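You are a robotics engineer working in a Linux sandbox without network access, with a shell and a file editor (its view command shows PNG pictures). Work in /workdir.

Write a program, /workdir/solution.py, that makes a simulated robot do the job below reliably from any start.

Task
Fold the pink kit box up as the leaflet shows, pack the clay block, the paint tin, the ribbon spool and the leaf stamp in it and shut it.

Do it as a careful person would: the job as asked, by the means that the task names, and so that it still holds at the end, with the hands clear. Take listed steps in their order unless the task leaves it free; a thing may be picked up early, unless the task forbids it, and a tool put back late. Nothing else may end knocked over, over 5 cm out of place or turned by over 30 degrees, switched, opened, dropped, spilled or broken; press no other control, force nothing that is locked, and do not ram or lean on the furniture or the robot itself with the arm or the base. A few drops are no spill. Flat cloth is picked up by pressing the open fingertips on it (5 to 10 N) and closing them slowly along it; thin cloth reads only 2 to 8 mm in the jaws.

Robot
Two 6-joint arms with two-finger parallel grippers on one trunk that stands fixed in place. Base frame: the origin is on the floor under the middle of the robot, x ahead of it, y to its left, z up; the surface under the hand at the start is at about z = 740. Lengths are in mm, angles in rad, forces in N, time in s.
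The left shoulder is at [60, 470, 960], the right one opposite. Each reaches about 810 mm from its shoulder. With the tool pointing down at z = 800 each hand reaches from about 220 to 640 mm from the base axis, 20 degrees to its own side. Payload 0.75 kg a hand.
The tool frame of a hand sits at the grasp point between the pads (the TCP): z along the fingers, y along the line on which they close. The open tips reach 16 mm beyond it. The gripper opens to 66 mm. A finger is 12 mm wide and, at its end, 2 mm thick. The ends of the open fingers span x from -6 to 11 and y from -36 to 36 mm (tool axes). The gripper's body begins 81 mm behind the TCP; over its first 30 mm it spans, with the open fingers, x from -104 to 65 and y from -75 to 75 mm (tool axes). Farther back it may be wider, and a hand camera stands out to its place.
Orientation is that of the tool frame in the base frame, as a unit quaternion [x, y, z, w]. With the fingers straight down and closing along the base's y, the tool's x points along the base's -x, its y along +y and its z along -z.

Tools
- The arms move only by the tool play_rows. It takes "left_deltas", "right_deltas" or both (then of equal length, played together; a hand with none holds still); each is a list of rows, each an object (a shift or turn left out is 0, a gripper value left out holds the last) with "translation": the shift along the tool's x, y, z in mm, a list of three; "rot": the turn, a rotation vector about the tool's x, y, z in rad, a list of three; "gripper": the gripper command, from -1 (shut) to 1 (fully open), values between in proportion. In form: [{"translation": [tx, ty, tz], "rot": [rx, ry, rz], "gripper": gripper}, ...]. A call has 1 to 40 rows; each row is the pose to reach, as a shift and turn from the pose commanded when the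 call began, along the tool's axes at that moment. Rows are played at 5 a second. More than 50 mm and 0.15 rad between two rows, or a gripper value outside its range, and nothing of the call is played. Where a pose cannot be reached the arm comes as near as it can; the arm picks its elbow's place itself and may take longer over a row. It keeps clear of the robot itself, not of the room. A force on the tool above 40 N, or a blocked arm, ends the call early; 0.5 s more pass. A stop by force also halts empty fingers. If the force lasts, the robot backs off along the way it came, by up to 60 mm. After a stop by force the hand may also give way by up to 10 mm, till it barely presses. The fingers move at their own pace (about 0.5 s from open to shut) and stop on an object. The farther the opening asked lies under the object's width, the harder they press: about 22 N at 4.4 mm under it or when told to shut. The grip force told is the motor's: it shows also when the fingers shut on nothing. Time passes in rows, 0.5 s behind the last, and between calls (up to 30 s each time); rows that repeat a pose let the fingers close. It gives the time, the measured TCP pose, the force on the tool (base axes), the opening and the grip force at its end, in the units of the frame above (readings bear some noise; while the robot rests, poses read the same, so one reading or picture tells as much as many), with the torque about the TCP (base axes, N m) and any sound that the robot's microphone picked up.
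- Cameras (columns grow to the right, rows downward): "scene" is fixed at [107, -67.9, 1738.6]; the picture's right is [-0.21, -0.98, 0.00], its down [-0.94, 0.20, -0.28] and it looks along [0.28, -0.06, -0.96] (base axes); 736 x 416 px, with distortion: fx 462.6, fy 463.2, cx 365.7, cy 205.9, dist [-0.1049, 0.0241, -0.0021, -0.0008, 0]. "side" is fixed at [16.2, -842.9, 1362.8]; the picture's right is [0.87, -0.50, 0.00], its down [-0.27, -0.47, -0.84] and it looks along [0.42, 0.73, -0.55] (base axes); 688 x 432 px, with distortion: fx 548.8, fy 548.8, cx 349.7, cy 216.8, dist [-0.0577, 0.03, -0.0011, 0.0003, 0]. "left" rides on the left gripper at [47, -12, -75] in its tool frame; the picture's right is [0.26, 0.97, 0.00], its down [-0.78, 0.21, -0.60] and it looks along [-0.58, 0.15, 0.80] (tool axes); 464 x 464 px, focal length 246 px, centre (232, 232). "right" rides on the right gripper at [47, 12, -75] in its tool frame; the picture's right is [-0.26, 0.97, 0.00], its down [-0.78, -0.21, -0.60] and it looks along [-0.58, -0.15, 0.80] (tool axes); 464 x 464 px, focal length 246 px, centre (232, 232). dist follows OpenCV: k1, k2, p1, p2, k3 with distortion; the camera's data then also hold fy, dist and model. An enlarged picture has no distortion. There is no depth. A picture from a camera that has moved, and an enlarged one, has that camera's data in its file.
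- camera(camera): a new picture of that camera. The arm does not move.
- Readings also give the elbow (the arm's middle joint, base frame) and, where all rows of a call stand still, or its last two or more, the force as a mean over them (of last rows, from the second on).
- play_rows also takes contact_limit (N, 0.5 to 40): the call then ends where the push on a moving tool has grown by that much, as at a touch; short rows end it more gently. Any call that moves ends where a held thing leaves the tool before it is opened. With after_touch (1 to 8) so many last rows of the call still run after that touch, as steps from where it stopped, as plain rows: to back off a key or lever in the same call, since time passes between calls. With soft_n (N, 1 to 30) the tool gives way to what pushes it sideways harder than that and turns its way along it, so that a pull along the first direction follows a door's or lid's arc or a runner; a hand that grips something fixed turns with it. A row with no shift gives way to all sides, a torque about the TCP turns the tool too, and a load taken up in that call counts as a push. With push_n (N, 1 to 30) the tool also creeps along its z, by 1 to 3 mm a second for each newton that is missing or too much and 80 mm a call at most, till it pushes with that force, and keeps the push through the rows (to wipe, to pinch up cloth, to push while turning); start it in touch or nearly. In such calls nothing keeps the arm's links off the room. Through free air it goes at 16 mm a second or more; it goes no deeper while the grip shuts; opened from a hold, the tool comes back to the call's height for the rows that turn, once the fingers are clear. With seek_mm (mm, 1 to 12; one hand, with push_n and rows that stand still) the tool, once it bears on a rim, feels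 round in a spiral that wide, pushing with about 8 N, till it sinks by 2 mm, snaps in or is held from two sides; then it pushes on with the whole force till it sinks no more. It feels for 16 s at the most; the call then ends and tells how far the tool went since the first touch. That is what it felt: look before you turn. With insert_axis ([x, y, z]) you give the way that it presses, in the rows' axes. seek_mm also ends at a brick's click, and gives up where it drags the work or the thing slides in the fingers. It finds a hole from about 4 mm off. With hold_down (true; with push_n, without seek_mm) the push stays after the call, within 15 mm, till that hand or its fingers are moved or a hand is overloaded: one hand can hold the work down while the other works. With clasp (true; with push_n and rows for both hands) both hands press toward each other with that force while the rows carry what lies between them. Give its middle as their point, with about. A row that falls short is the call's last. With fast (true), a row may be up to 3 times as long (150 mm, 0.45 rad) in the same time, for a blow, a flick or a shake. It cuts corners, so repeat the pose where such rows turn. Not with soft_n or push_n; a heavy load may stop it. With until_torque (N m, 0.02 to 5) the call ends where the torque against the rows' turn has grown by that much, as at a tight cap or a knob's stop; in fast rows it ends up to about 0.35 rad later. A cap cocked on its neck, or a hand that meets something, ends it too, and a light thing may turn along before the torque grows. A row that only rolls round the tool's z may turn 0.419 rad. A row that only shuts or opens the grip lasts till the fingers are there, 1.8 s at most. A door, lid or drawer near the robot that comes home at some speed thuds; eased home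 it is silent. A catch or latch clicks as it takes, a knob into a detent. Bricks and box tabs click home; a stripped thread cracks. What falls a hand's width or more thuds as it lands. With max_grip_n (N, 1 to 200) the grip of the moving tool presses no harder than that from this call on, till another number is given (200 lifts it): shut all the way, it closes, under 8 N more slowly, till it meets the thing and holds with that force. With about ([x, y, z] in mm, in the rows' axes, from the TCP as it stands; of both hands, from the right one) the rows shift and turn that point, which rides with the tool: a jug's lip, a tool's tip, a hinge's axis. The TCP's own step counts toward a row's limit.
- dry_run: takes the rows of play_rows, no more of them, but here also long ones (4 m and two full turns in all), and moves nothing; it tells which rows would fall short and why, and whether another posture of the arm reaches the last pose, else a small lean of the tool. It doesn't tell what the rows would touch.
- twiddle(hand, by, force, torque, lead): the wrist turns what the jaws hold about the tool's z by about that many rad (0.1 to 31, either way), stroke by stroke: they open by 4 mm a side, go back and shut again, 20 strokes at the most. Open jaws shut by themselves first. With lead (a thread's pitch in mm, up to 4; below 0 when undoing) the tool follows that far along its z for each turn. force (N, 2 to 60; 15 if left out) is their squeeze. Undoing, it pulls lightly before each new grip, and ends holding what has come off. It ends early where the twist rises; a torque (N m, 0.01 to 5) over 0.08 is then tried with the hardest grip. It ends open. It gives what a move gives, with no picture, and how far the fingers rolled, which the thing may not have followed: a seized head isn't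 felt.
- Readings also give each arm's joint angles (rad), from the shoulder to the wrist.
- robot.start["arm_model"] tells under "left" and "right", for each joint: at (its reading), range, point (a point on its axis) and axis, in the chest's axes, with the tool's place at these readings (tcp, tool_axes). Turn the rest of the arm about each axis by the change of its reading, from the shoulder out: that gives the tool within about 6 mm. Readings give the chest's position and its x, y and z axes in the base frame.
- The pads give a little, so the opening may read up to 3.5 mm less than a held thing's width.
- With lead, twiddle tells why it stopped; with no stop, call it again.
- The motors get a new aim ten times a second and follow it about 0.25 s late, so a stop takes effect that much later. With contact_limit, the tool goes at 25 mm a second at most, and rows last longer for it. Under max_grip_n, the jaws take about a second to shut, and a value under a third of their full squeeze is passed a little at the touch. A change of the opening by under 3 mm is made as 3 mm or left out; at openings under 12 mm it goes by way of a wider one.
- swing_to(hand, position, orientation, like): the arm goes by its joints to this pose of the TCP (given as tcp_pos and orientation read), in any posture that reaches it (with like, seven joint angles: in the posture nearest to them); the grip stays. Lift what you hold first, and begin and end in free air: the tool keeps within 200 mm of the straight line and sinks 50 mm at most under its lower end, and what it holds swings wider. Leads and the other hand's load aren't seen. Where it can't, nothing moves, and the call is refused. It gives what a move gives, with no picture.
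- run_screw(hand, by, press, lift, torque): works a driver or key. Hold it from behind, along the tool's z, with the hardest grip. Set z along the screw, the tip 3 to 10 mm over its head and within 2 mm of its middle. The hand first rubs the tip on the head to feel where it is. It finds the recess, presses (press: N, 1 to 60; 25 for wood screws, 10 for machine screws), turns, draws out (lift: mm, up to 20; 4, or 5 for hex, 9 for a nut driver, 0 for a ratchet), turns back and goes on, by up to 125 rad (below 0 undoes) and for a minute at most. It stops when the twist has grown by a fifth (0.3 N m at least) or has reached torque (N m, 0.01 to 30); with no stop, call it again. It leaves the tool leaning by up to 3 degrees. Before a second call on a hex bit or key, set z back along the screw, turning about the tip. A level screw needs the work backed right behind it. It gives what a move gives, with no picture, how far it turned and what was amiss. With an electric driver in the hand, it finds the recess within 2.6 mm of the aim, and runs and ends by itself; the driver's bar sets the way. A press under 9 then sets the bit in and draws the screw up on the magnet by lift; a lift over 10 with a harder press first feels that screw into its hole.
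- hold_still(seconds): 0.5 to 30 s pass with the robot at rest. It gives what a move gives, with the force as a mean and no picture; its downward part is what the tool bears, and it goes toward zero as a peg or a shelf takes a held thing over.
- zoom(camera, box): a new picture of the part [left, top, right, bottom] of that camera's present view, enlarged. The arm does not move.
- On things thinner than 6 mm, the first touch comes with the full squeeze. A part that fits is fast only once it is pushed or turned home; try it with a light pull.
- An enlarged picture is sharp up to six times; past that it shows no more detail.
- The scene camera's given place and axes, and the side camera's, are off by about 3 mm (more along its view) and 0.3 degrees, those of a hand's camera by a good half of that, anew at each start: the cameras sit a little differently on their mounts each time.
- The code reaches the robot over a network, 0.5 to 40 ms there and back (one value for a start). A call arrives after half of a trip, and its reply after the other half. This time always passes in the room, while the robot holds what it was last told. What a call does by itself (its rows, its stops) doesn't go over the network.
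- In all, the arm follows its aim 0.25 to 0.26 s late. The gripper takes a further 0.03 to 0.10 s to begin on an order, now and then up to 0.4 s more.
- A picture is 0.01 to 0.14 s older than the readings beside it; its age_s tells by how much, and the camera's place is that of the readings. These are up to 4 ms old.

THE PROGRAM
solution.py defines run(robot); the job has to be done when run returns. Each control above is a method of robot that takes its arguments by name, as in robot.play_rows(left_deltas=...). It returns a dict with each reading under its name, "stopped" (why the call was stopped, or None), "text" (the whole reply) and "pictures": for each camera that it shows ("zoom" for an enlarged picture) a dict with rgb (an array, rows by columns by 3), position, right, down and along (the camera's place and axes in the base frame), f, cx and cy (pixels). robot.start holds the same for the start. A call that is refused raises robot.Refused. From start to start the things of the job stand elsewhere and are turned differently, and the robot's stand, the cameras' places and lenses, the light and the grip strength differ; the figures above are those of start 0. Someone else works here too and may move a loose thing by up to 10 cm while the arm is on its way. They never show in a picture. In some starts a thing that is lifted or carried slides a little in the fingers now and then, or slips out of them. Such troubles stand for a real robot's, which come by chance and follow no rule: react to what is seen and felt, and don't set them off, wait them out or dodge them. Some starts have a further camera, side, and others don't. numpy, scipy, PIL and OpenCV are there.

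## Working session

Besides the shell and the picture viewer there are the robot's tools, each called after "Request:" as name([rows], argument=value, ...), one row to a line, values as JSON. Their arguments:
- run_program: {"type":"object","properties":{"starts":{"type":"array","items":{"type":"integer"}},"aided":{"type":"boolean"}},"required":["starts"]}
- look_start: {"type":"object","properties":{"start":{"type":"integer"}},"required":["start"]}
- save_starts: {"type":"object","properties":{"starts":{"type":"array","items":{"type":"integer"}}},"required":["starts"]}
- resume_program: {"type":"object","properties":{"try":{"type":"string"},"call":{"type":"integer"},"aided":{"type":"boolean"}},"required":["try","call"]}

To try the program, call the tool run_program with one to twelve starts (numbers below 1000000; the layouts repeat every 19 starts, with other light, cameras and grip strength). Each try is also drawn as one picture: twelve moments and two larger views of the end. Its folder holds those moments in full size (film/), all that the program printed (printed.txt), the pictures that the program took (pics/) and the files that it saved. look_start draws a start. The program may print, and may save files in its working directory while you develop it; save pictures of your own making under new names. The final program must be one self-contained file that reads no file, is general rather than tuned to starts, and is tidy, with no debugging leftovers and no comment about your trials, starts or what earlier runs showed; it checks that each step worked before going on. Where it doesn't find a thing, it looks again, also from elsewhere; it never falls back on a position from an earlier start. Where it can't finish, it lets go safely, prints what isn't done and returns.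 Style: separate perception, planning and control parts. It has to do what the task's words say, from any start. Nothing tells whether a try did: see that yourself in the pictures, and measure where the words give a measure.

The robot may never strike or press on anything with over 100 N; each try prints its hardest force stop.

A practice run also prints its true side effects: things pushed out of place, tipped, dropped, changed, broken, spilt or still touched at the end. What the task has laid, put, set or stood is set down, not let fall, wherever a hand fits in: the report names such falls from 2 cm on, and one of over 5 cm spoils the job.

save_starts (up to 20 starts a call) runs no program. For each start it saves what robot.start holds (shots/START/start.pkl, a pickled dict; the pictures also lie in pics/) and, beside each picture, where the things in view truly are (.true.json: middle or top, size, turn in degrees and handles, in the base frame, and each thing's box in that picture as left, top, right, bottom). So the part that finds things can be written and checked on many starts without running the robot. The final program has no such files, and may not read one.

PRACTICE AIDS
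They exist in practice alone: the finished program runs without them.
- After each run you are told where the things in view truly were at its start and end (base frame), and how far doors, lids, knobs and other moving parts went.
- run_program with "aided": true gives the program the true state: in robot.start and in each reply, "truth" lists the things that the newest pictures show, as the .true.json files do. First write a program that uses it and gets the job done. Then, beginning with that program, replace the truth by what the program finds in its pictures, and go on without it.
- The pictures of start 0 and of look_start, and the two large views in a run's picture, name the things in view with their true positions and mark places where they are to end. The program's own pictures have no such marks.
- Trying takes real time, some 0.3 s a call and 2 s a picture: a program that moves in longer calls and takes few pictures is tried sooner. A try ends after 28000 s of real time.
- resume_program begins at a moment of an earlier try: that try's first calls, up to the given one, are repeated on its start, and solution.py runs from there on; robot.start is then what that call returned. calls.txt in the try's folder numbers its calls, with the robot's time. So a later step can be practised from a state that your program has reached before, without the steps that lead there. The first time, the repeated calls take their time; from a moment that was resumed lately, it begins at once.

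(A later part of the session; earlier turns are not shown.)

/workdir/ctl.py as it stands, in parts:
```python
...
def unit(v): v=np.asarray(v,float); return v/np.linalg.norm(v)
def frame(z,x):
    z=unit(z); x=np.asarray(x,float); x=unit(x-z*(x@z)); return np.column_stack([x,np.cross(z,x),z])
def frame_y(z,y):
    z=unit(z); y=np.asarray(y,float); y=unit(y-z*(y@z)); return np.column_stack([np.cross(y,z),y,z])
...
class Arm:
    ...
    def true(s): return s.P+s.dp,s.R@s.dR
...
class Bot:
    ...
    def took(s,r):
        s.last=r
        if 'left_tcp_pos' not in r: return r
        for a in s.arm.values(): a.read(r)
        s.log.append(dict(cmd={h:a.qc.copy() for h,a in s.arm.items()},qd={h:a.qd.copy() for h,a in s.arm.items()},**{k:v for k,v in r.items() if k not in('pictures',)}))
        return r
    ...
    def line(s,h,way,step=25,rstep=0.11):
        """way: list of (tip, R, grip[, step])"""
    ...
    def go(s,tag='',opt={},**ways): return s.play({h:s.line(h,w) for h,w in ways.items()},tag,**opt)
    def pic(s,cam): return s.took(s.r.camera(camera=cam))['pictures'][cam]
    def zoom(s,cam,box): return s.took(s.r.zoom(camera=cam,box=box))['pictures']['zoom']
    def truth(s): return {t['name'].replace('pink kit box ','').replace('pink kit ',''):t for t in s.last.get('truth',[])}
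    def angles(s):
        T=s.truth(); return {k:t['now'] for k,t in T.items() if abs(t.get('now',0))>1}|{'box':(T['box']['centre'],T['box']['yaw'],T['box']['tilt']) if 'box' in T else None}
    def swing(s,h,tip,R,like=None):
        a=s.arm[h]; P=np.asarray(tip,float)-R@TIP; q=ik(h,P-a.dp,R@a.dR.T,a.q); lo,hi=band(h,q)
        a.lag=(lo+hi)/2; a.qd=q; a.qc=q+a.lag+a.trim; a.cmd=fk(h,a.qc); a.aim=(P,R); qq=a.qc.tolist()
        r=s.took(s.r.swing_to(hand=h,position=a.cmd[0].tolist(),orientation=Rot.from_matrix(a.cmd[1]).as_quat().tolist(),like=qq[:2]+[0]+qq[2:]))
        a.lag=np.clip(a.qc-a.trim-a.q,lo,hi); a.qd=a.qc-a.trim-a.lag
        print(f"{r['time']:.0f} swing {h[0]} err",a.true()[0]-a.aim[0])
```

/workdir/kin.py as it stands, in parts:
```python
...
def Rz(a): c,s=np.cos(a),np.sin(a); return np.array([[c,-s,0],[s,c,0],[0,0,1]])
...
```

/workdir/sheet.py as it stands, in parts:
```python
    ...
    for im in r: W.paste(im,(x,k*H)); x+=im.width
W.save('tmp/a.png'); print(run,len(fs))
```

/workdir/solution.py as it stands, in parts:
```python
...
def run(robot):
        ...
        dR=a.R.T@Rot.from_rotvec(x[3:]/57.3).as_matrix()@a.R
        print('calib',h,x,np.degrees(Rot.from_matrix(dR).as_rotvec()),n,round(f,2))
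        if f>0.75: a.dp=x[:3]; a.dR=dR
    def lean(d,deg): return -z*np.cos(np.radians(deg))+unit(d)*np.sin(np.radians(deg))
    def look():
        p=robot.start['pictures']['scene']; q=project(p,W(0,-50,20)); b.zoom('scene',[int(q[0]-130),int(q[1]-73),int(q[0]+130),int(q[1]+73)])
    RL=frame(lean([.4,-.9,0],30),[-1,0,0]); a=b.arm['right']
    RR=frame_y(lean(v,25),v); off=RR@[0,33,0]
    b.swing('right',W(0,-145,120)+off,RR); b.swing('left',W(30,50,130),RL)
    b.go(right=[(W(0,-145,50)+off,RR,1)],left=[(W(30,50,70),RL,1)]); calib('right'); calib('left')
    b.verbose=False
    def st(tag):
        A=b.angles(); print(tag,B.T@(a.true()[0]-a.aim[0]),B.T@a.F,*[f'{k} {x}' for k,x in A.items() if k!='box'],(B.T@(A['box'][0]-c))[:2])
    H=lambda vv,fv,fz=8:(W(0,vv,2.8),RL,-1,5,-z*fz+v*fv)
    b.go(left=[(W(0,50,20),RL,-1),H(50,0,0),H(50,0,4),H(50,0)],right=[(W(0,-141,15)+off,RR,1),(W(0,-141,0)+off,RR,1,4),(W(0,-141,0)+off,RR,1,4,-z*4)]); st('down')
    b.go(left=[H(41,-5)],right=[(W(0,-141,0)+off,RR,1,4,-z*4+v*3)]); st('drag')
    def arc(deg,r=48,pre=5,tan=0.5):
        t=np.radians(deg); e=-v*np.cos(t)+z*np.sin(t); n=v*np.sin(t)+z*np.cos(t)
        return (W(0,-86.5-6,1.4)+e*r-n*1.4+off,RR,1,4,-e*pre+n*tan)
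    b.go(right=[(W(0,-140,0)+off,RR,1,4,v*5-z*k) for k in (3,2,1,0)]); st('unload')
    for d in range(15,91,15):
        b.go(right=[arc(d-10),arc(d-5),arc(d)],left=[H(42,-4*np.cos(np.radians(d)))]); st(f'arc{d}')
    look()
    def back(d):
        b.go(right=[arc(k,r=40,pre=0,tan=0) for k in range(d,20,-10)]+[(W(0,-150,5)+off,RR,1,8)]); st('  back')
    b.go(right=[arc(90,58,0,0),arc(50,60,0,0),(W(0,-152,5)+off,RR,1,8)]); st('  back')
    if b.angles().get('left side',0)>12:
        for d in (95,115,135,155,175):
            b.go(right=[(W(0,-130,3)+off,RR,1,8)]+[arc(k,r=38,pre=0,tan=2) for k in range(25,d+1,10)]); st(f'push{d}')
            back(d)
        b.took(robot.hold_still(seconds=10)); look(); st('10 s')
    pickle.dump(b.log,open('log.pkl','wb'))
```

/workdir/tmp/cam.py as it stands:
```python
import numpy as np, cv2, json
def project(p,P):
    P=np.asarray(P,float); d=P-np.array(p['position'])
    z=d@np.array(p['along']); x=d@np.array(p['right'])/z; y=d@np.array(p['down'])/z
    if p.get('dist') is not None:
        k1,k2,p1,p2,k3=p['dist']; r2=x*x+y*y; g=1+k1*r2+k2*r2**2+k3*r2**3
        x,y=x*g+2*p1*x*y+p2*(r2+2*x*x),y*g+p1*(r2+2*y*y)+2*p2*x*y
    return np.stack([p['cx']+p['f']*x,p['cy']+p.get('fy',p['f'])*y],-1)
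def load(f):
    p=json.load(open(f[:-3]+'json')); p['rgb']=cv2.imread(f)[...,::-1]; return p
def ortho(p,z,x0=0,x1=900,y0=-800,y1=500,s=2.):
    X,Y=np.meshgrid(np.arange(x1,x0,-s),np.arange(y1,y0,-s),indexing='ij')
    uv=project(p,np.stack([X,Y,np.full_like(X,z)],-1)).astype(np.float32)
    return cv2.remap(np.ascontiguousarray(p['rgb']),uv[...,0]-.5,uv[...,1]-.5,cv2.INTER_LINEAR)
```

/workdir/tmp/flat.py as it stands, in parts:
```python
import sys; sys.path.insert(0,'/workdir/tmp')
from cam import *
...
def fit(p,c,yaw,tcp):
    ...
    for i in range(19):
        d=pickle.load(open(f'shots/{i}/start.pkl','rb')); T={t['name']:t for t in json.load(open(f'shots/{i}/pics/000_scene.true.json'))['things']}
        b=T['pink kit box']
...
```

Request:
run_program(starts=[12], aided=true)

```text
start 12: the program ran to its end; ended at 24 s after 16 calls; force stops 0; side effects: kit box is still touched; picture: runs/016_start12/film.png
truly, at the start (base frame, mm): pink kit box middle [298.0, -121.0, 741.0], turned 138.0 degrees; clay block middle [452.0, 87.0, 749.0], turned -83.0 degrees; pink kit box inside top [297.0, -122.0, 743.0], turned 138.0 degrees; paint tin middle [582.0, 45.0, 749.0], turned -165.0 degrees; ribbon spool middle [550.0, -205.0, 749.0], turned -110.0 degrees; leaf stamp middle [603.0, -141.0, 749.0], turned -82.0 degrees; pink kit box right front ear middle [295.0, 40.0, 741.0], turned to -0.0 degrees (shut 90.0, open 0.0); pink kit box inner wall middle [413.0, 5.0, 741.0], turned to 0.0 degrees (shut 90.0, open 0.0); pink kit box wall top middle [394.0, -15.0, 741.0], turned to -0.0 degrees (shut 90.0, open 0.0); pink kit box front wall middle [376.0, -35.0, 741.0], turned to -0.0 degrees (shut 90.0, open 0.0); pink kit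 box right side middle [216.0, -47.0, 741.0], turned to 0.0 degrees (shut 90.0, open 0.0); pink kit box left front ear middle [459.0, -108.0, 741.0], turned to -0.0 degrees (shut 90.0, open 0.0); pink kit box left side middle [381.0, -195.0, 741.0], turned to 0.0 degrees (shut 90.0, open 0.0); pink kit box back wall middle [221.0, -207.0, 741.0], turned to -0.0 degrees (shut 90.0, open 0.0); pink kit box left back ear middle [303.0, -281.0, 741.0], turned to 0.0 degrees (shut 90.0, open 0.0); pink kit box lid middle [147.0, -289.0, 741.0], turned to 0.0 degrees (shut 90.0, open 0.0)
truly, at the end (base frame, mm): pink kit box middle [295.0, -118.0, 741.0], turned 138.0 degrees; clay block middle [452.0, 87.0, 749.0], turned -83.0 degrees; pink kit box inside top [294.0, -119.0, 743.0], turned 138.0 degrees; paint tin middle [582.0, 45.0, 749.0], turned -165.0 degrees; ribbon spool middle [550.0, -205.0, 749.0], turned -110.0 degrees; leaf stamp middle [603.0, -141.0, 749.0], turned -82.0 degrees; pink kit box left side middle [378.0, -191.0, 742.0], turned to 0.5 degrees (shut 90.0, open 0.0); pink kit box right side middle [212.0, -45.0, 742.0], turned to 0.1 degrees (shut 90.0, open 0.0); pink kit box front wall middle [372.0, -31.0, 742.0], turned to 0.0 degrees (shut 90.0, open 0.0); pink kit box left front ear middle [456.0, -104.0, 742.0], turned to -0.0 degrees (shut 90.0, open 0.0); pink kit box left back ear middle [301.0, -277.0, 742.0], turned to 0.0 degrees (shut 90.0, open 0.0); pink kit box right front ear middle [290.0, 43.0, 742.0], turned to -0.0 degrees (shut 90.0, open 0.0); pink kit box back wall middle [218.0, -205.0, 741.0], turned to 0.0 degrees (shut 90.0, open 0.0); pink kit box wall top middle [390.0, -11.0, 742.0], turned to -0.0 degrees (shut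 90.0, open 0.0); pink kit box inner wall middle [408.0, 9.0, 742.0], turned to -0.0 degrees (shut 90.0, open 0.0); pink kit box lid middle [145.0, -287.0, 742.0], turned to -0.0 degrees (shut 90.0, open 0.0)
truly, parts that move: pink kit box right front ear turns from 90 (shut) to 0 (open) degrees: -0 at the start, -0 to -0 on the way, -0 at the end; pink kit box inner wall turns from 90 (shut) to 0 (open) degrees: 0 at the start, 0 to 0 on the way, -0 at the end; pink kit box wall top turns from 90 (shut) to 0 (open) degrees: -0 at the start, -0 to -0 on the way, -0 at the end; pink kit box front wall turns from 90 (shut) to 0 (open) degrees: -0 at the start, -0 to -0 on the way, 0 at the end; pink kit box right side turns from 90 (shut) to 0 (open) degrees: 0 at the start, 0 to 0.1 on the way, 0.1 at the end; pink kit box left front ear turns from 90 (shut) to 0 (open) degrees: -0 at the start, -0 to -0 on the way, -0 at the end; pink kit box left side turns from 90 (shut) to 0 (open) degrees: 0 at the start, 0 to 0.5 on the way, 0.5 at the end; pink kit box back wall turns from 90 (shut) to 0 (open) degrees: -0 at the start, -0 to -0 on the way, 0 at the end
2 swing r err [2.1 2.2 9.9]
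4 swing l err [ 1.9 -0.4  0.4]
5  r err [ 1.1 -1.   0.4] F [1.4 1.1 2.1] gap 66.0
5  l err [-0.   0.3 -1.1] F [ 1.8 -1.9  3.2] gap 66.0
calib right [-1.5  1.3  0.   0.9 -1.2 -0.1] [ 0.3 -1.3 -0.6] 569 0.95
calib left [-15.6  14.6  -6.2  -2.9  -2.   -3.4] [ 3.6 -0.2  3.3] 534 0.26
   !! ["left hand out of reach, approached as far as the arm can: row 9 (row 9: the arm would meet the robot's body; short by 8.0 mm and 0.017 rad)"]
down [-0.9 -0.4  1.2] [ 0.8 -1.7 18.1] [0. 0.]
drag [-0.9  0.4  1.9] [-1.1 -4.1 12.2] [ 0.4 -6.4]
unload [0.1 4.2 2.7] [-3.  -2.2 -3.1] [ 0.7 -0.7]
arc15 [0.4 5.2 0.5] [ 7.5 -1.7 -4.5] [0.8 2.1]
arc30 [-2.1  5.7 -0.8] [ 7.5 -2.5 -4. ] [0.8 2.1]
arc45 [-2.5  3.9 -1.8] [ 7.6 -2.9 -3.5] [0.9 3.5]
arc60 [-2.5  2.4 -3.2] [ 7.2 -1.7 -3.4] [0.9 3.5]
arc75 [-2.2  1.2 -3.5] [ 5.2 -3.  -2.6] [0.2 4.2]
arc90 [-1.6 -0.2 -3.1] [ 7.7 -2.1 -3. ] [0.2 4.2]
  back [ 1.1 -0.9  0.4] [-6.8  2.5  2.1] [0.2 4.2]
```

```bash
cd /workdir; cat > tmp/o4.py <<'E'
import sys,pickle,json; sys.path.insert(0,'/workdir/tmp')
from cam import *
ims=[]
for i in eval(sys.argv[1]):
    d=pickle.load(open(f'shots/{i}/start.pkl','rb')); p=d['pictures']['scene']
    s=3.2; im=ortho(p,740,-50,1050,-750,500,s).copy()
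    for x in range(0,1001,200): cv2.line(im,(0,int((1050-x)/s)),(im.shape[1],int((1050-x)/s)),(255,255,255),1); cv2.putText(im,str(x),(0,int((1050-x)/s)-2),0,.35,(255,255,0))
    for y in range(-600,401,200): cv2.line(im,(int((500-y)/s),0),(int((500-y)/s),im.shape[0]),(255,255,255),1); cv2.putText(im,str(y),(int((500-y)/s),10),0,.35,(255,255,0))
    cv2.putText(im,f'#{i}',(5,40),0,.6,(0,255,255),2)
    ims.append(im)
W=np.vstack([np.hstack(ims[k:k+4]) for k in range(0,len(ims),4)]); cv2.imwrite('tmp/a.png',W[...,::-1])
E
python3 tmp/o4.py "range(12)"; python3 - <<'E'
import json
for i in range(19):
    T={}
    import glob
    for f in glob.glob(f'/workdir/shots/{i}/pics/*.true.json'):
        for t in json.load(open(f))['things']: T[t['name']]=t
    print(i,*[f"{n[:4]} {int(T[n]['centre'][0])},{int(T[n]['centre'][1])},{int(T[n]['yaw'])}" if n in T else n[:4]+' ?' for n in('pink kit box','clay block','paint tin','ribbon spool','leaf stamp','leaflet')],sep=' | ')
E
```

```text
0 | pink 307,-155,125 | clay 428,95,-58 | pain 523,59,-125 | ribb 555,-169,-138 | leaf 591,-82,-108 | leaf 588,-376,-126
1 | pink 297,-95,149 | clay 437,120,-75 | pain 510,2,-108 | ribb 503,-208,-155 | leaf 590,-127,-83 | leaf ?
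2 | pink 280,-105,140 | clay 487,77,-51 | pain 531,-36,-168 | ribb 426,-257,-105 | leaf 599,-121,-129 | leaf 469,-500,-143
3 | pink 279,-139,154 | clay 431,75,-44 | pain 527,82,-170 | ribb 533,-130,-141 | leaf 554,-14,-136 | leaf ?
4 | pink 283,-152,130 | clay 516,105,-56 | pain 486,-10,-144 | ribb 528,-137,-140 | leaf 625,-89,-121 | leaf 467,-459,-134
5 | pink 331,-135,140 | clay 491,110,-37 | pain 553,53,-134 | ribb 524,-193,-118 | leaf 597,-105,-106 | leaf 489,-474,-128
6 | pink 301,-93,125 | clay 422,122,-45 | pain 507,63,-158 | ribb 435,-231,-169 | leaf 621,-104,-129 | leaf 490,-468,-142
7 | pink 286,-116,118 | clay 396,90,-16 | pain 514,-10,-152 | ribb 568,-139,-172 | leaf 624,-59,-100 | leaf 577,-365,-131
8 | pink 308,-152,115 | clay 473,78,-78 | pain 593,-47,-110 | ribb 630,-222,-129 | leaf 657,-131,-100 | leaf 443,-480,-139
9 | pink 322,-91,139 | clay 455,97,-38 | pain 577,16,-161 | ribb 551,-223,-117 | leaf 611,-95,-103 | leaf 398,-483,-144
10 | pink 317,-192,124 | clay 432,104,-62 | pain 535,40,-97 | ribb 527,-194,-135 | leaf 596,-161,-142 | leaf 393,-472,-132
11 | pink 334,-234,155 | clay 505,86,-42 | pain 425,1,-160 | ribb 527,-194,-135 | leaf 558,-113,-96 | leaf 598,-358,-130
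12 | pink 298,-121,138 | clay 452,87,-83 | pain 582,45,-165 | ribb 550,-205,-110 | leaf 603,-141,-82 | leaf ?
13 | pink 323,-135,116 | clay 448,70,-51 | pain 540,21,-157 | ribb 581,-250,-159 | leaf 598,-63,-144 | leaf 420,-500,-147
14 | pink 335,-131,154 | clay 422,85,-31 | pain 572,9,-131 | ribb 588,-178,-137 | leaf 607,-87,-132 | leaf ?
15 | pink 298,-178,130 | clay 453,88,-30 | pain 520,-39,-118 | ribb 544,-165,-140 | leaf 602,-116,-89 | leaf 540,-408,-134
16 | pink 309,-204,131 | clay 487,81,-64 | pain 394,52,-143 | ribb 626,-131,-157 | leaf 559,-26,-139 | leaf 517,-418,-139
17 | pink 326,-152,142 | clay 421,78,-35 | pain 561,27,-145 | ribb 585,-162,-117 | leaf 570,-77,-128 | leaf 397,-459,-134
18 | pink 294,-118,127 | clay 414,124,-49 | pain 538,64,-100 | ribb 563,-230,-136 | leaf 589,-88,-91 | leaf 400,-481,-150
```

View /workdir/tmp/a.png

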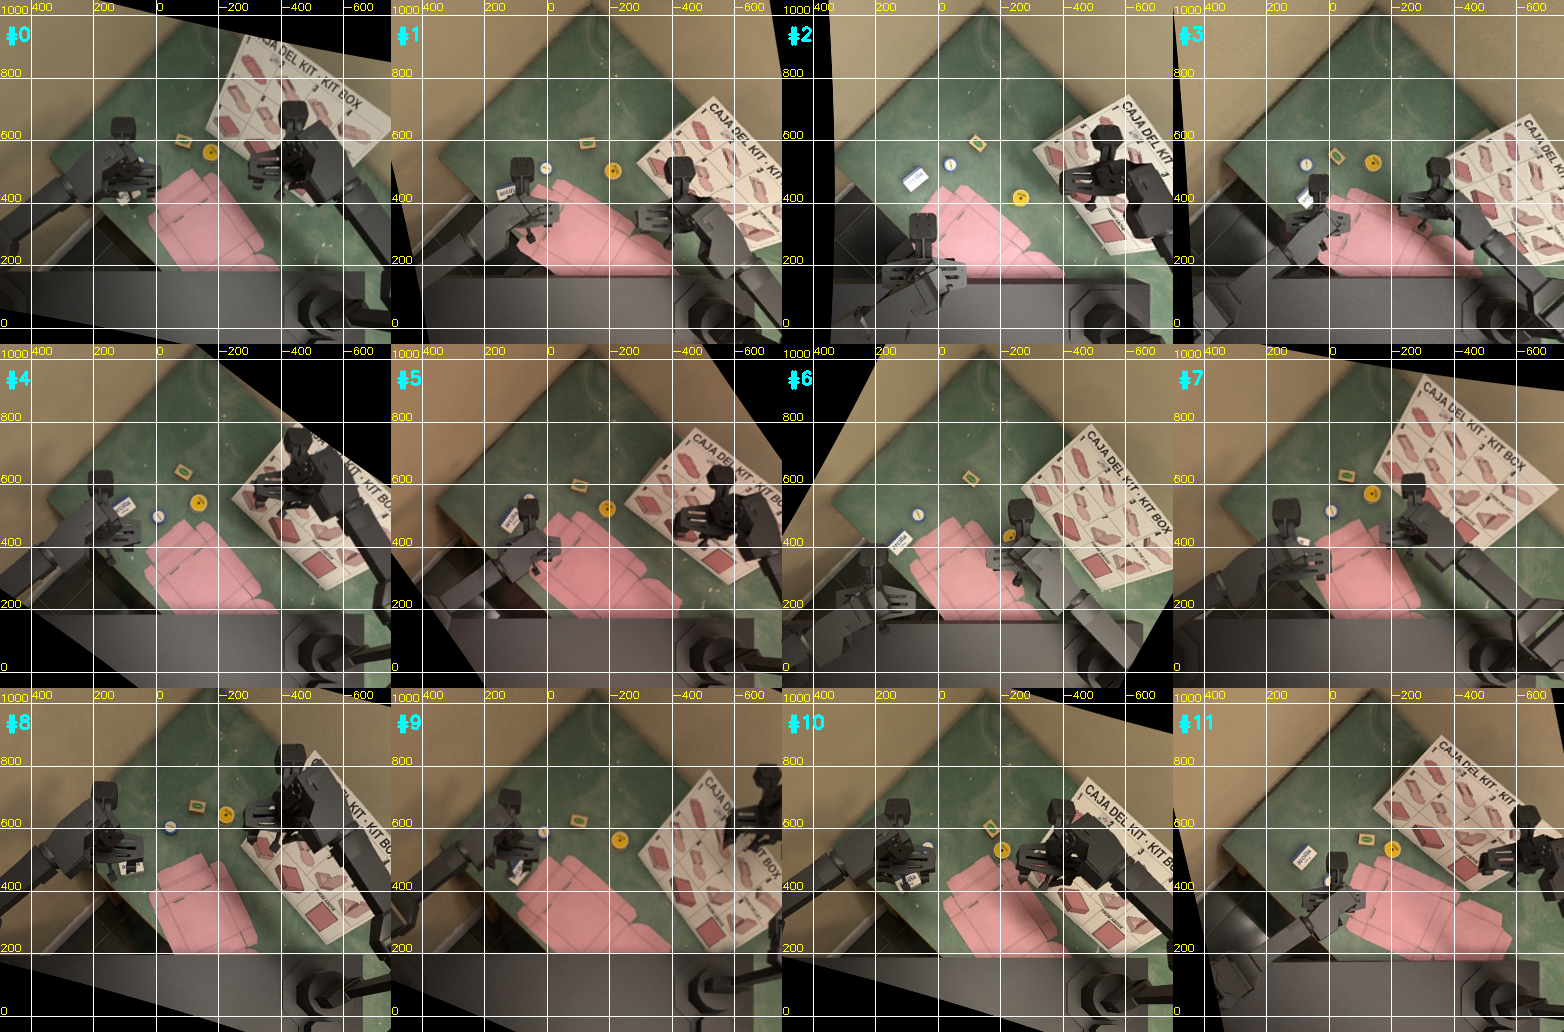

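```bash
cd /workdir; sed -i "s/b.swing('left',W(30,50,130),RL)/b.swing('left',W(40,60,130),RL); calib('left')/; s/left=\[(W(30,50,70),RL,1)\]); calib('right'); calib('left')/left=[(W(45,20,70),RL,1)]); calib('right')/; s/W(0,vv,2.8),RL/W(45,vv-30,2.8),RL/; s/(W(0,50,20),RL,-1)/(W(45,20,20),RL,-1)/; s/W(0,-14/W(30,-14/g; s/W(0,-86.5-6/W(30,-86.5-6/; s/W(0,-15/W(30,-15/g; s/W(0,-130/W(30,-130/" solution.py
sed -i "s/print(tag,B.T@(a.true()\[0\]-a.aim\[0\]),B.T@a.F,/print(tag,B.T@(a.true()[0]-a.aim[0]),B.T@a.F,B.T@b.arm['left'].F,/" solution.py; grep -n "W(" solution.py | head -30
```

```text
15:        p=robot.start['pictures']['scene']; q=project(p,W(0,-50,20)); b.zoom('scene',[int(q[0]-130),int(q[1]-73),int(q[0]+130),int(q[1]+73)])
18:    b.swing('right',W(30,-145,120)+off,RR); b.swing('left',W(40,60,130),RL); calib('left')
19:    b.go(right=[(W(30,-145,50)+off,RR,1)],left=[(W(45,20,70),RL,1)]); calib('right')
23:    H=lambda vv,fv,fz=8:(W(45,vv-30,2.8),RL,-1,5,-z*fz+v*fv)
24:    b.go(left=[(W(45,20,20),RL,-1),H(50,0,0),H(50,0,4),H(50,0)],right=[(W(30,-141,15)+off,RR,1),(W(30,-141,0)+off,RR,1,4),(W(30,-141,0)+off,RR,1,4,-z*4)]); st('down')
25:    b.go(left=[H(41,-5)],right=[(W(30,-141,0)+off,RR,1,4,-z*4+v*3)]); st('drag')
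28:        return (W(30,-86.5-6,1.4)+e*r-n*1.4+off,RR,1,4,-e*pre+n*tan)
29:    b.go(right=[(W(30,-140,0)+off,RR,1,4,v*5-z*k) for k in (3,2,1,0)]); st('unload')
34:        b.go(right=[arc(k,r=40,pre=0,tan=0) for k in range(d,20,-10)]+[(W(30,-150,5)+off,RR,1,8)]); st('  back')
35:    b.go(right=[arc(90,58,0,0),arc(50,60,0,0),(W(30,-152,5)+off,RR,1,8)]); st('  back')
38:            b.go(right=[(W(30,-130,3)+off,RR,1,8)]+[arc(k,r=38,pre=0,tan=2) for k in range(25,d+1,10)]); st(f'push{d}')
```

Request:
run_program(starts=[12], aided=true)

```text
start 12: the program ran to its end; ended at 24 s after 16 calls; force stops 0; side effects: kit box is still touched; picture: runs/017_start12/film.png
truly, at the start (base frame, mm): pink kit box middle [298.0, -121.0, 741.0], turned 138.0 degrees; clay block middle [452.0, 87.0, 749.0], turned -83.0 degrees; pink kit box inside top [297.0, -122.0, 743.0], turned 138.0 degrees; paint tin middle [582.0, 45.0, 749.0], turned -165.0 degrees; ribbon spool middle [550.0, -205.0, 749.0], turned -110.0 degrees; leaf stamp middle [603.0, -141.0, 749.0], turned -82.0 degrees; pink kit box right front ear middle [295.0, 40.0, 741.0], turned to -0.0 degrees (shut 90.0, open 0.0); pink kit box inner wall middle [413.0, 5.0, 741.0], turned to 0.0 degrees (shut 90.0, open 0.0); pink kit box wall top middle [394.0, -15.0, 741.0], turned to -0.0 degrees (shut 90.0, open 0.0); pink kit box front wall middle [376.0, -35.0, 741.0], turned to -0.0 degrees (shut 90.0, open 0.0); pink kit box right side middle [216.0, -47.0, 741.0], turned to 0.0 degrees (shut 90.0, open 0.0); pink kit box left front ear middle [459.0, -108.0, 741.0], turned to -0.0 degrees (shut 90.0, open 0.0); pink kit box left side middle [381.0, -195.0, 741.0], turned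 to 0.0 degrees (shut 90.0, open 0.0); pink kit box back wall middle [221.0, -207.0, 741.0], turned to -0.0 degrees (shut 90.0, open 0.0); pink kit box left back ear middle [303.0, -281.0, 741.0], turned to 0.0 degrees (shut 90.0, open 0.0); pink kit box lid middle [147.0, -289.0, 741.0], turned to 0.0 degrees (shut 90.0, open 0.0)
truly, at the end (base frame, mm): pink kit box middle [301.0, -124.0, 741.0], turned 138.0 degrees; clay block middle [452.0, 87.0, 749.0], turned -83.0 degrees; pink kit box inside top [300.0, -125.0, 743.0], turned 138.0 degrees; paint tin middle [582.0, 45.0, 749.0], turned -165.0 degrees; ribbon spool middle [550.0, -205.0, 749.0], turned -110.0 degrees; leaf stamp middle [603.0, -141.0, 749.0], turned -82.0 degrees; pink kit box left side middle [383.0, -198.0, 742.0], turned to 1.2 degrees (shut 90.0, open 0.0); pink kit box front wall middle [379.0, -38.0, 742.0], turned to 0.0 degrees (shut 90.0, open 0.0); pink kit box left front ear middle [462.0, -111.0, 742.0], turned to 0.0 degrees (shut 90.0, open 0.0); pink kit box wall top middle [397.0, -17.0, 742.0], turned to 0.0 degrees (shut 90.0, open 0.0); pink kit box right side middle [219.0, -49.0, 742.0], turned to 0.0 degrees (shut 90.0, open 0.0); pink kit box right front ear middle [298.0, 38.0, 742.0], turned to 0.0 degrees (shut 90.0, open 0.0); pink kit box inner wall middle [415.0, 2.0, 742.0], turned to -0.0 degrees (shut 90.0, open 0.0); pink kit box left back ear middle [306.0, -283.0, 742.0], turned to 0.1 degrees (shut 90.0, open 0.0); pink kit box back wall middle [224.0, -209.0, 741.0], turned to 0.0 degrees (shut 90.0, open 0.0); pink kit box right back ear middle [142.0, -135.0, 742.0], turned to 0.1 degrees (shut 90.0, open 0.0)
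truly, parts that move: pink kit box right front ear turns from 90 (shut) to 0 (open) degrees: -0 at the start, -0 to -0 on the way, 0 at the end; pink kit box inner wall turns from 90 (shut) to 0 (open) degrees: 0 at the start, 0 to 0 on the way, -0 at the end; pink kit box wall top turns from 90 (shut) to 0 (open) degrees: -0 at the start, -0 to -0 on the way, 0 at the end; pink kit box front wall turns from 90 (shut) to 0 (open) degrees: -0 at the start, -0 to -0 on the way, 0 at the end; pink kit box right side turns from 90 (shut) to 0 (open) degrees: 0 at the start, 0 to 0 on the way, 0 at the end; pink kit box left front ear turns from 90 (shut) to 0 (open) degrees: -0 at the start, -0 to -0 on the way, 0 at the end; pink kit box left side turns from 90 (shut) to 0 (open) degrees: 0 at the start, 0 to 1.3 on the way, 1.2 at the end; pink kit box back wall turns from 90 (shut) to 0 (open) degrees: -0 at the start, -0 to -0 on the way, 0 at the end
2 swing r err [ 2.   1.2 11.1]
4 swing l err [ 1.6  0.5 -8.9]
calib left [-0.  -2.2  2.7 -1.9  2.4  4.3] [ 0.9  0.2 -5.2] 779 0.93
5  r err [ 0.8 -1.2  0.3] F [0.9 1.3 1.2] gap 66.0
5  l err [ 0.7  0.5 -0.6] F [-3.9  7.2  1.8] gap 66.0
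calib right [-1.3  2.2  0.3  0.9 -1.1 -0.1] [ 0.2 -1.4 -0.6] 566 0.98
down [-1.5 -0.5  1.3] [-1.2 -1.8 17.2] [-3.  -5.6 10.4] [0. 0.]
drag [-1.6 -0.   1.7] [-1.4 -4.  11.3] [ 3.8 15.7 12.2] [-1.  -6.3]
unload [-0.7 -0.9  2.5] [-4.5 -3.9 -3.7] [ 3.7 14.1 11.2] left side 1.3 [-0.4 -7.1]
arc15 [-0.2  6.3 -0.2] [ 7.2 -2.2 -4.4] [-3.6 -7.2  0.4] left side 1.3 [-0.3 -5.6]
arc30 [-1.7  5.9 -1.6] [ 7.8 -2.7 -3.7] [-2.1 -2.8  1.5] left side 1.3 [ 0.4 -5. ]
arc45 [-2.9  4.9 -2.2] [ 7.4 -1.7 -3.2] [-2.1 -5.4  3.4] left side 1.3 [ 0.4 -5. ]
arc60 [-4.   2.8 -4. ] [ 5.1 -2.3 -3.9] [-2.2 -7.5  4.3] left side 1.3 [ 0.4 -5. ]
arc75 [-2.2  1.6 -3.4] [ 7.7 -2.5 -3.4] [-0.2 -0.5  7.1] left side 1.3 [-0.2 -4.2]
arc90 [-2.  -0.3 -3.9] [ 8.8 -3.2 -1.8] [-1.  -6.3 11.5] left side 1.3 [-0.2 -4.2]
  back [ 0.9 -0.6  0.2] [-7.3  2.7  2.9] [-1.  -5.8  9.1] left side 1.2 [-0.2 -4.2]
```

```bash
cd /workdir; cat > exp.py <<'E'
import sys; sys.path.insert(0,'/workdir'); sys.path.insert(0,'/workdir/tmp')
from ctl import *
from cam import project
import flat
z=np.array([0,0,1.])
def lean(d,deg): return -z*np.cos(np.radians(deg))+unit(d)*np.sin(np.radians(deg))
class X(Bot):
    def box(s):
        t=s.truth()['box']; s.c=np.array(t['centre']); s.c[2]=740; s.yaw=t['yaw']; s.B=Rz(np.radians(s.yaw-90))
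    def W(s,*p): return s.c+s.B@np.array(p,float)
    def calib(s,h):
        a=s.arm[h]; p=s.pic(h); x,n,f,m=flat.fit(p,s.c,s.yaw,a.P)
        dR=a.R.T@Rot.from_rotvec(x[3:]/57.3).as_matrix()@a.R
        print('calib',h,x,np.degrees(Rot.from_matrix(dR).as_rotvec()),n,round(f,2))
        if f>0.75: a.dp=x[:3]; a.dR=dR
    def look(s,p=(0,0,20),w=130):
        q=project(s.r.start['pictures']['scene'],s.W(*p)); s.zoom('scene',[int(q[0]-w),int(q[1]-w*.56),int(q[0]+w),int(q[1]+w*.56)])
    def ang(s,n): return s.truth().get(n,{}).get('now',0)
    def st(s,tag,h='right'):
        a=s.arm[h]; A=s.angles(); print(tag,s.B.T@(a.true()[0]-a.aim[0]),s.B.T@a.F,*[f'{k} {x}' for k,x in A.items() if k!='box'],(s.B.T@(A['box'][0]-s.c))[:2])
E
cat > solution.py <<'E'
import sys; sys.path.insert(0,'/workdir')
from exp import *
def run(robot):
    b=X(robot); b.box(); W=b.W; u,v,z=b.B.T; st=b.st
    RL=frame(lean([.4,-.9,0],30),[-1,0,0]); a=b.arm['right']
    RR=frame_y(lean(v,25),v); off=RR@[0,33,0]
    b.swing('right',W(30,-145,120)+off,RR); b.swing('left',W(40,60,130),RL); b.calib('left')
    b.go(right=[(W(30,-145,50)+off,RR,1)],left=[(W(45,20,70),RL,1)]); b.calib('right')
    b.verbose=False
    b.go(left=[(W(45,20,20),RL,-1)]+[(W(45,20,2.8),RL,-1,5,-z*k) for k in (0,5,10,14)]); st('hold','left')
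    measured=False
    for tilt,over in ((0,10),(12,10),(25,10),(40,10),(0,18),(12,18),(25,18),(40,18)):
        b.box(); RR=frame_y(lean(v,tilt),v); off=RR@[0,33,0]; P=lambda vv,zz,s=4:(W(30,vv,zz)+off,RR,1,s)
        print('--- tilt',tilt,'over',over)
        if tilt==0: RR=frame_y(lean(v,4),v); off=RR@[0,33,0]
        b.go(right=[P(-145,25,15),P(-139,8),P(-139,-2,2)]); st('down')
        b.go(right=[P(-134.5+over,-2,3)]); st('in')
        for zz in (1,3,5):
            b.go(right=[P(-134.5+over,zz,1)]); st(f'z{zz}')
        r=48-over
        arc=lambda d,r,s=3:P(-86.5-r*np.cos(np.radians(d)),1+r*np.sin(np.radians(d)),s)
        for d in (15,25,40,55):
            b.go(right=[arc(d-5,r,2),arc(d,r,2)]); st(f'arc{d}')
            if b.ang('left side')<d/3: break
        ok=b.ang('left side')>35
        b.go(right=[arc(d,62),P(-152,8,8)]); st('back')
        if ok and not measured and b.ang('left side')>9:
            measured=True
            if tilt<25: RR=frame_y(lean(v,25),v); off=RR@[0,33,0]
            for d in (70,90,110,130,150,170):
                b.go(right=[P(-140,3,8),P(-128,3)]+[arc(k,38,8) for k in range(20,d+1,10)]); st(f'push{d}')
                b.go(right=[arc(k,40,8) for k in range(d,20,-10)]+[P(-150,5,8)]); st('  back')
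            b.took(robot.hold_still(seconds=10)); b.look(); st('10 s')
            break
        if b.ang('left side')>2:
            b.go(right=[P(-155,60,15),P(-122,60,15),P(-122,-2,5),P(-122,20)]); st('flatten')
    pickle.dump(b.log,open('log.pkl','wb'))
E
```

```text
(no output)
```

Request:
run_program(starts=[12], aided=true)

```text
start 12: the program ran to its end; ended at 131 s after 60 calls; force stops 0; side effects: kit box is still touched; kit box left side is still touched; picture: runs/018_start12/film.png
truly, at the start (base frame, mm): pink kit box middle [298.0, -121.0, 741.0], turned 138.0 degrees; clay block middle [452.0, 87.0, 749.0], turned -83.0 degrees; pink kit box inside top [297.0, -122.0, 743.0], turned 138.0 degrees; paint tin middle [582.0, 45.0, 749.0], turned -165.0 degrees; ribbon spool middle [550.0, -205.0, 749.0], turned -110.0 degrees; leaf stamp middle [603.0, -141.0, 749.0], turned -82.0 degrees; pink kit box right front ear middle [295.0, 40.0, 741.0], turned to -0.0 degrees (shut 90.0, open 0.0); pink kit box inner wall middle [413.0, 5.0, 741.0], turned to 0.0 degrees (shut 90.0, open 0.0); pink kit box wall top middle [394.0, -15.0, 741.0], turned to -0.0 degrees (shut 90.0, open 0.0); pink kit box front wall middle [376.0, -35.0, 741.0], turned to -0.0 degrees (shut 90.0, open 0.0); pink kit box right side middle [216.0, -47.0, 741.0], turned to 0.0 degrees (shut 90.0, open 0.0); pink kit box left front ear middle [459.0, -108.0, 741.0], turned to -0.0 degrees (shut 90.0, open 0.0); pink kit box left side middle [381.0, -195.0, 741.0], turned to 0.0 degrees (shut 90.0, open 0.0); pink kit box back wall middle [221.0, -207.0, 741.0], turned to -0.0 degrees (shut 90.0, open 0.0); pink kit box left back ear middle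 [303.0, -281.0, 741.0], turned to 0.0 degrees (shut 90.0, open 0.0); pink kit box lid middle [147.0, -289.0, 741.0], turned to 0.0 degrees (shut 90.0, open 0.0)
truly, at the end (base frame, mm): pink kit box middle [292.0, -118.0, 741.0], turned 135.0 degrees; clay block middle [452.0, 87.0, 749.0], turned -83.0 degrees; pink kit box inside top [290.0, -120.0, 743.0], turned 135.0 degrees; paint tin middle [582.0, 45.0, 749.0], turned -165.0 degrees; ribbon spool middle [550.0, -205.0, 749.0], turned -110.0 degrees; leaf stamp middle [603.0, -141.0, 749.0], turned -82.0 degrees; pink kit box left side middle [359.0, -185.0, 764.0], turned to 70.5 degrees (shut 90.0, open 0.0); pink kit box front wall middle [373.0, -36.0, 742.0], turned to 0.0 degrees (shut 90.0, open 0.0); pink kit box left front ear middle [445.0, -107.0, 762.0], turned to -12.5 degrees (shut 90.0, open 0.0); pink kit box wall top middle [393.0, -17.0, 742.0], turned to -0.0 degrees (shut 90.0, open 0.0); pink kit box right side middle [213.0, -40.0, 742.0], turned to 0.0 degrees (shut 90.0, open 0.0); pink kit box right front ear middle [296.0, 43.0, 742.0], turned to 0.0 degrees (shut 90.0, open 0.0); pink kit box inner wall middle [412.0, 2.0, 742.0], turned to -0.0 degrees (shut 90.0, open 0.0); pink kit box left back ear middle [282.0, -270.0, 762.0], turned to -12.5 degrees (shut 90.0, open 0.0); pink kit box back wall middle [210.0, -200.0, 742.0], turned to 0.0 degrees (shut 90.0, open 0.0); pink kit box left lid wing middle [201.0, -352.0, 742.0], turned to -0.0 degrees (shut 90.0, open 0.0)
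truly, parts that move: pink kit box right front ear turns from 90 (shut) to 0 (open) degrees: -0 at the start, -0 to -0 on the way, 0 at the end; pink kit box inner wall turns from 90 (shut) to 0 (open) degrees: 0 at the start, 0 to 0 on the way, -0 at the end; pink kit box wall top turns from 90 (shut) to 0 (open) degrees: -0 at the start, -0 to -0 on the way, -0 at the end; pink kit box front wall turns from 90 (shut) to 0 (open) degrees: -0 at the start, -0 to -0 on the way, 0 at the end; pink kit box right side turns from 90 (shut) to 0 (open) degrees: 0 at the start, 0 to 0 on the way, 0 at the end; pink kit box left front ear turns from 90 (shut) to 0 (open) degrees: -0 at the start, -21.2 to -0 on the way, -12.5 at the end; pink kit box left side turns from 90 (shut) to 0 (open) degrees: 0 at the start, 0 to 145.5 on the way, 70.5 at the end; pink kit box back wall turns from 90 (shut) to 0 (open) degrees: -0 at the start, -0 to 0.1 on the way, 0 at the end
3.4] [-1.4  1.5]
--- tilt 25 over 10
down [-1.1 -0.   4.4] [-14.2   1.   14.8] [0. 0.]
in [ 1.2 -9.4  4.2] [ 6.3 -8.5 -0.2] [0.7 0.7]
z1 [ 0.9 -9.1  1.4] [ 9.1 -8.6 -3.3] [0.7 0.7]
z3 [-1.2 -8.6 -0.2] [ 5.1 -6.5 -4.1] [0.7 0.7]
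z5 [-1.6 -8.8 -0.9] [ 7.3 -6.4 -5.1] left side 1.9 [0.7 0.7]
arc15 [-2.2 -0.8 -0.9] [ 6.3 -2.5 -4.3] [0.7 0.7]
back [ 0.4 -1.2 -0.2] [-6.1  2.6  2.5] [0.7 0.7]
--- tilt 40 over 10
down [-0.6 -0.9  5.3] [-15.4   1.5  14.1] [0. 0.]
in [ 1.9 -9.2  5.6] [ 6.4 -8.5  1.3] [0. 0.]
z1 [ 1.7 -8.8  2.6] [10.  -8.  -4.2] [0. 0.]
z3 [ 1.4 -8.6  0.8] [ 7.7 -8.  -5.7] left side 1.1 [0. 0.]
z5 [ 1.1 -8.6  0. ] [ 9.9 -8.7 -5. ] left side 2.5 [0. 0.]
arc15 [-1.2 -0.8 -0.3] [ 8.6 -3.4 -4.1] [0. 0.]
back [ 0.4 -1.2 -0.6] [-7.4  3.2  2. ] [0. 0.]
--- tilt 0 over 18
down [-0.5  0.4  2.8] [-1.3  0.7 15.3] [0. 0.]
in [  0.5 -19.2   2.6] [  5.7 -13.4  -3.4] [-0.7  0.7]
z1 [ -0.5 -18.7   0.3] [  7.  -12.   -5.3] left side 1.7 [-0.7  0.7]
z3 [ -0.7 -18.5  -0.6] [  7.1 -12.9  -5. ] left side 3.2 [-0.7  0.7]
z5 [ -1.3 -18.4  -0.9] [  8.  -12.2  -6.4] left side 5.2 [-1.4  1.4]
arc15 [ -1.4 -18.7  -1.1] [  9.3 -12.6  -6.5] left side 9.2 [-1.4  1.4]
arc25 [ -2.6 -19.7  -2.5] [  6.4 -13.7  -6.8] left side 14.0 [-1.4  1.4]
arc40 [ -2.4 -20.9  -0.4] [  6.1 -13.   -4.7] left side 25.0 [-2.1  2.2]
arc55 [ -2.3 -22.5   2.2] [  1.8 -13.5  -2. ] left side 35.6 [-2.1  2.2]
back [ 1.7 -0.4  0.8] [-6.7  0.8  2.5] left side 15.5 [-2.1  2.2]
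push70 [-0.8 -7.3 -1.5] [ 8.9 -6.9 -4.4] left side 59.8 [-2.1  2.2]
  back [-0.6 -1.3 -0.1] [-7.4  2.   1.2] left side 27.6 [-2.1  2.2]
push90 [-1.  -9.1 -1.9] [ 8.1 -8.6 -3.9] left side 75.5 [-2.1  2.2]
  back [-0.8 -1.2 -0.8] [-7.2  2.5  1. ] left side 36.3 [-2.1  2.2]
push110 [ 0.6 -8.3  0.8] [ 2.2 -5.6  0.3] left side 98.0 [-2.1  2.2]
  back [-0.5 -1.  -0.5] [-7.3  1.9  1.5] left side 48.3 [-2.1  2.2]
push130 [ 1.4 -6.   1.9] [ 0.3 -4.8  6.2] left side 122.8 [-2.1  2.2]
  back [ 0.1 -0.6 -0.6] [-7.5  2.9  2.2] left side 61.6 [-2.1  2.2]
push150 [ 1.4 -7.1  6.2] [-2.9 -6.2 14.6] left side 138.6 left front ear -6.1 left back ear -6.1 [-2.1  2.2]
  back [-0.4 -1.3 -0.6] [-8.6  2.4  1.3] left side 70.7 [-2.1  2.2]
push170 [ 1.9 -8.9 15.7] [-12.7  -7.4  29.4] left side 145.5 left front ear -21.2 left back ear -21.1 [-0.7  2.1]
  back [ 0.1 -1.1 -0.8] [-7.5  2.2  2.3] left side 71.9 left front ear -12.5 left back ear -12.5 [-0.7  2.1]
10 s [ 1.2 -2.  -1. ] [-3.9  1.6  1.7] left side 70.5 left front ear -12.5 left back ear -12.5 [-0.7  2.1]
```

```bash
cd /workdir; head -30 runs/018_start12/printed.txt
```

```text
2 swing r err [ 2.6  1.3 10.8]
4 swing l err [ 1.6  0.5 -8.9]
calib left [-0.1 -2.2  2.5 -1.9  2.4  4.4] [ 0.9  0.2 -5.2] 780 0.93
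5  r err [ 0.9 -1.3 -0.3] F [1.7 2.  2.3] gap 66.0
5  l err [ 0.9  0.9 -0.3] F [-4.1  7.8  1.7] gap 66.0
calib right [-1.2  1.8  1.   0.9 -1.1 -0. ] [ 0.3 -1.3 -0.6] 563 0.99
hold [ 2.2 -0.2  0.5] [ -5.4 -10.7  14.6] [ 0.7 -0.7]
--- tilt 0 over 10
down [-0.6  0.   3. ] [-3.7 -1.2 11.7] [-0.7  0.7]
in [  0.3 -10.8   2.8] [ 6.2 -8.5  0. ] [-0.7  0.7]
z1 [ -0.9 -10.1   0.4] [ 7.8 -8.3 -5.3] [0.1 1.4]
z3 [ -1.3 -10.    0.1] [ 8.1 -7.6 -4.9] left side 2.8 [-0.6  2.2]
z5 [-1.8 -9.7 -1. ] [ 7.8 -6.7 -5.2] left side 3.8 [-0.6  2.2]
arc15 [-2.9 -9.8 -2.9] [ 6.7 -7.8 -6.4] left side 8.8 [-1.3  2.9]
arc25 [-1.7 -0.6 -0.8] [ 6.7 -1.1 -4.1] [-1.3  2.9]
back [ 0.9 -0.8  0.7] [-7.5  1.6  3.1] [-1.3  2.9]
--- tilt 12 over 10
down [-0.5  0.5  3.6] [-4.8 -1.  10.9] [0. 0.]
in [  0.8 -10.5   3.1] [ 4.9 -7.6  0.4] [0. 0.]
z1 [-0.1 -9.8  0.9] [ 7.6 -8.  -5.3] [0. 0.]
z3 [-0.2 -9.9  0.6] [ 9.1 -8.3 -5.1] left side 2.8 [-0.7  0.7]
z5 [-0.9 -9.5 -0.4] [ 7.4 -8.4 -5.6] left side 4.3 [-0.7  0.7]
arc15 [ -1.6 -10.3  -1.9] [ 7.6 -7.6 -6.9] left side 9.2 [-0.7  0.7]
arc25 [-1.4 -1.  -0.7] [ 6.2 -1.1 -4.8] [-1.4  1.5]
back [ 1.2 -0.5  0.3] [-7.3  2.   3.4] [-1.4  1.5]
--- tilt 25 over 10
down [-1.1 -0.   4.4] [-14.2   1.   14.8] [0. 0.]
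in [ 1.2 -9.4  4.2] [ 6.3 -8.5 -0.2] [0.7 0.7]
z1 [ 0.9 -9.1  1.4] [ 9.1 -8.6 -3.3] [0.7 0.7]
z3 [-1.2 -8.6 -0.2] [ 5.1 -6.5 -4.1] [0.7 0.7]
```

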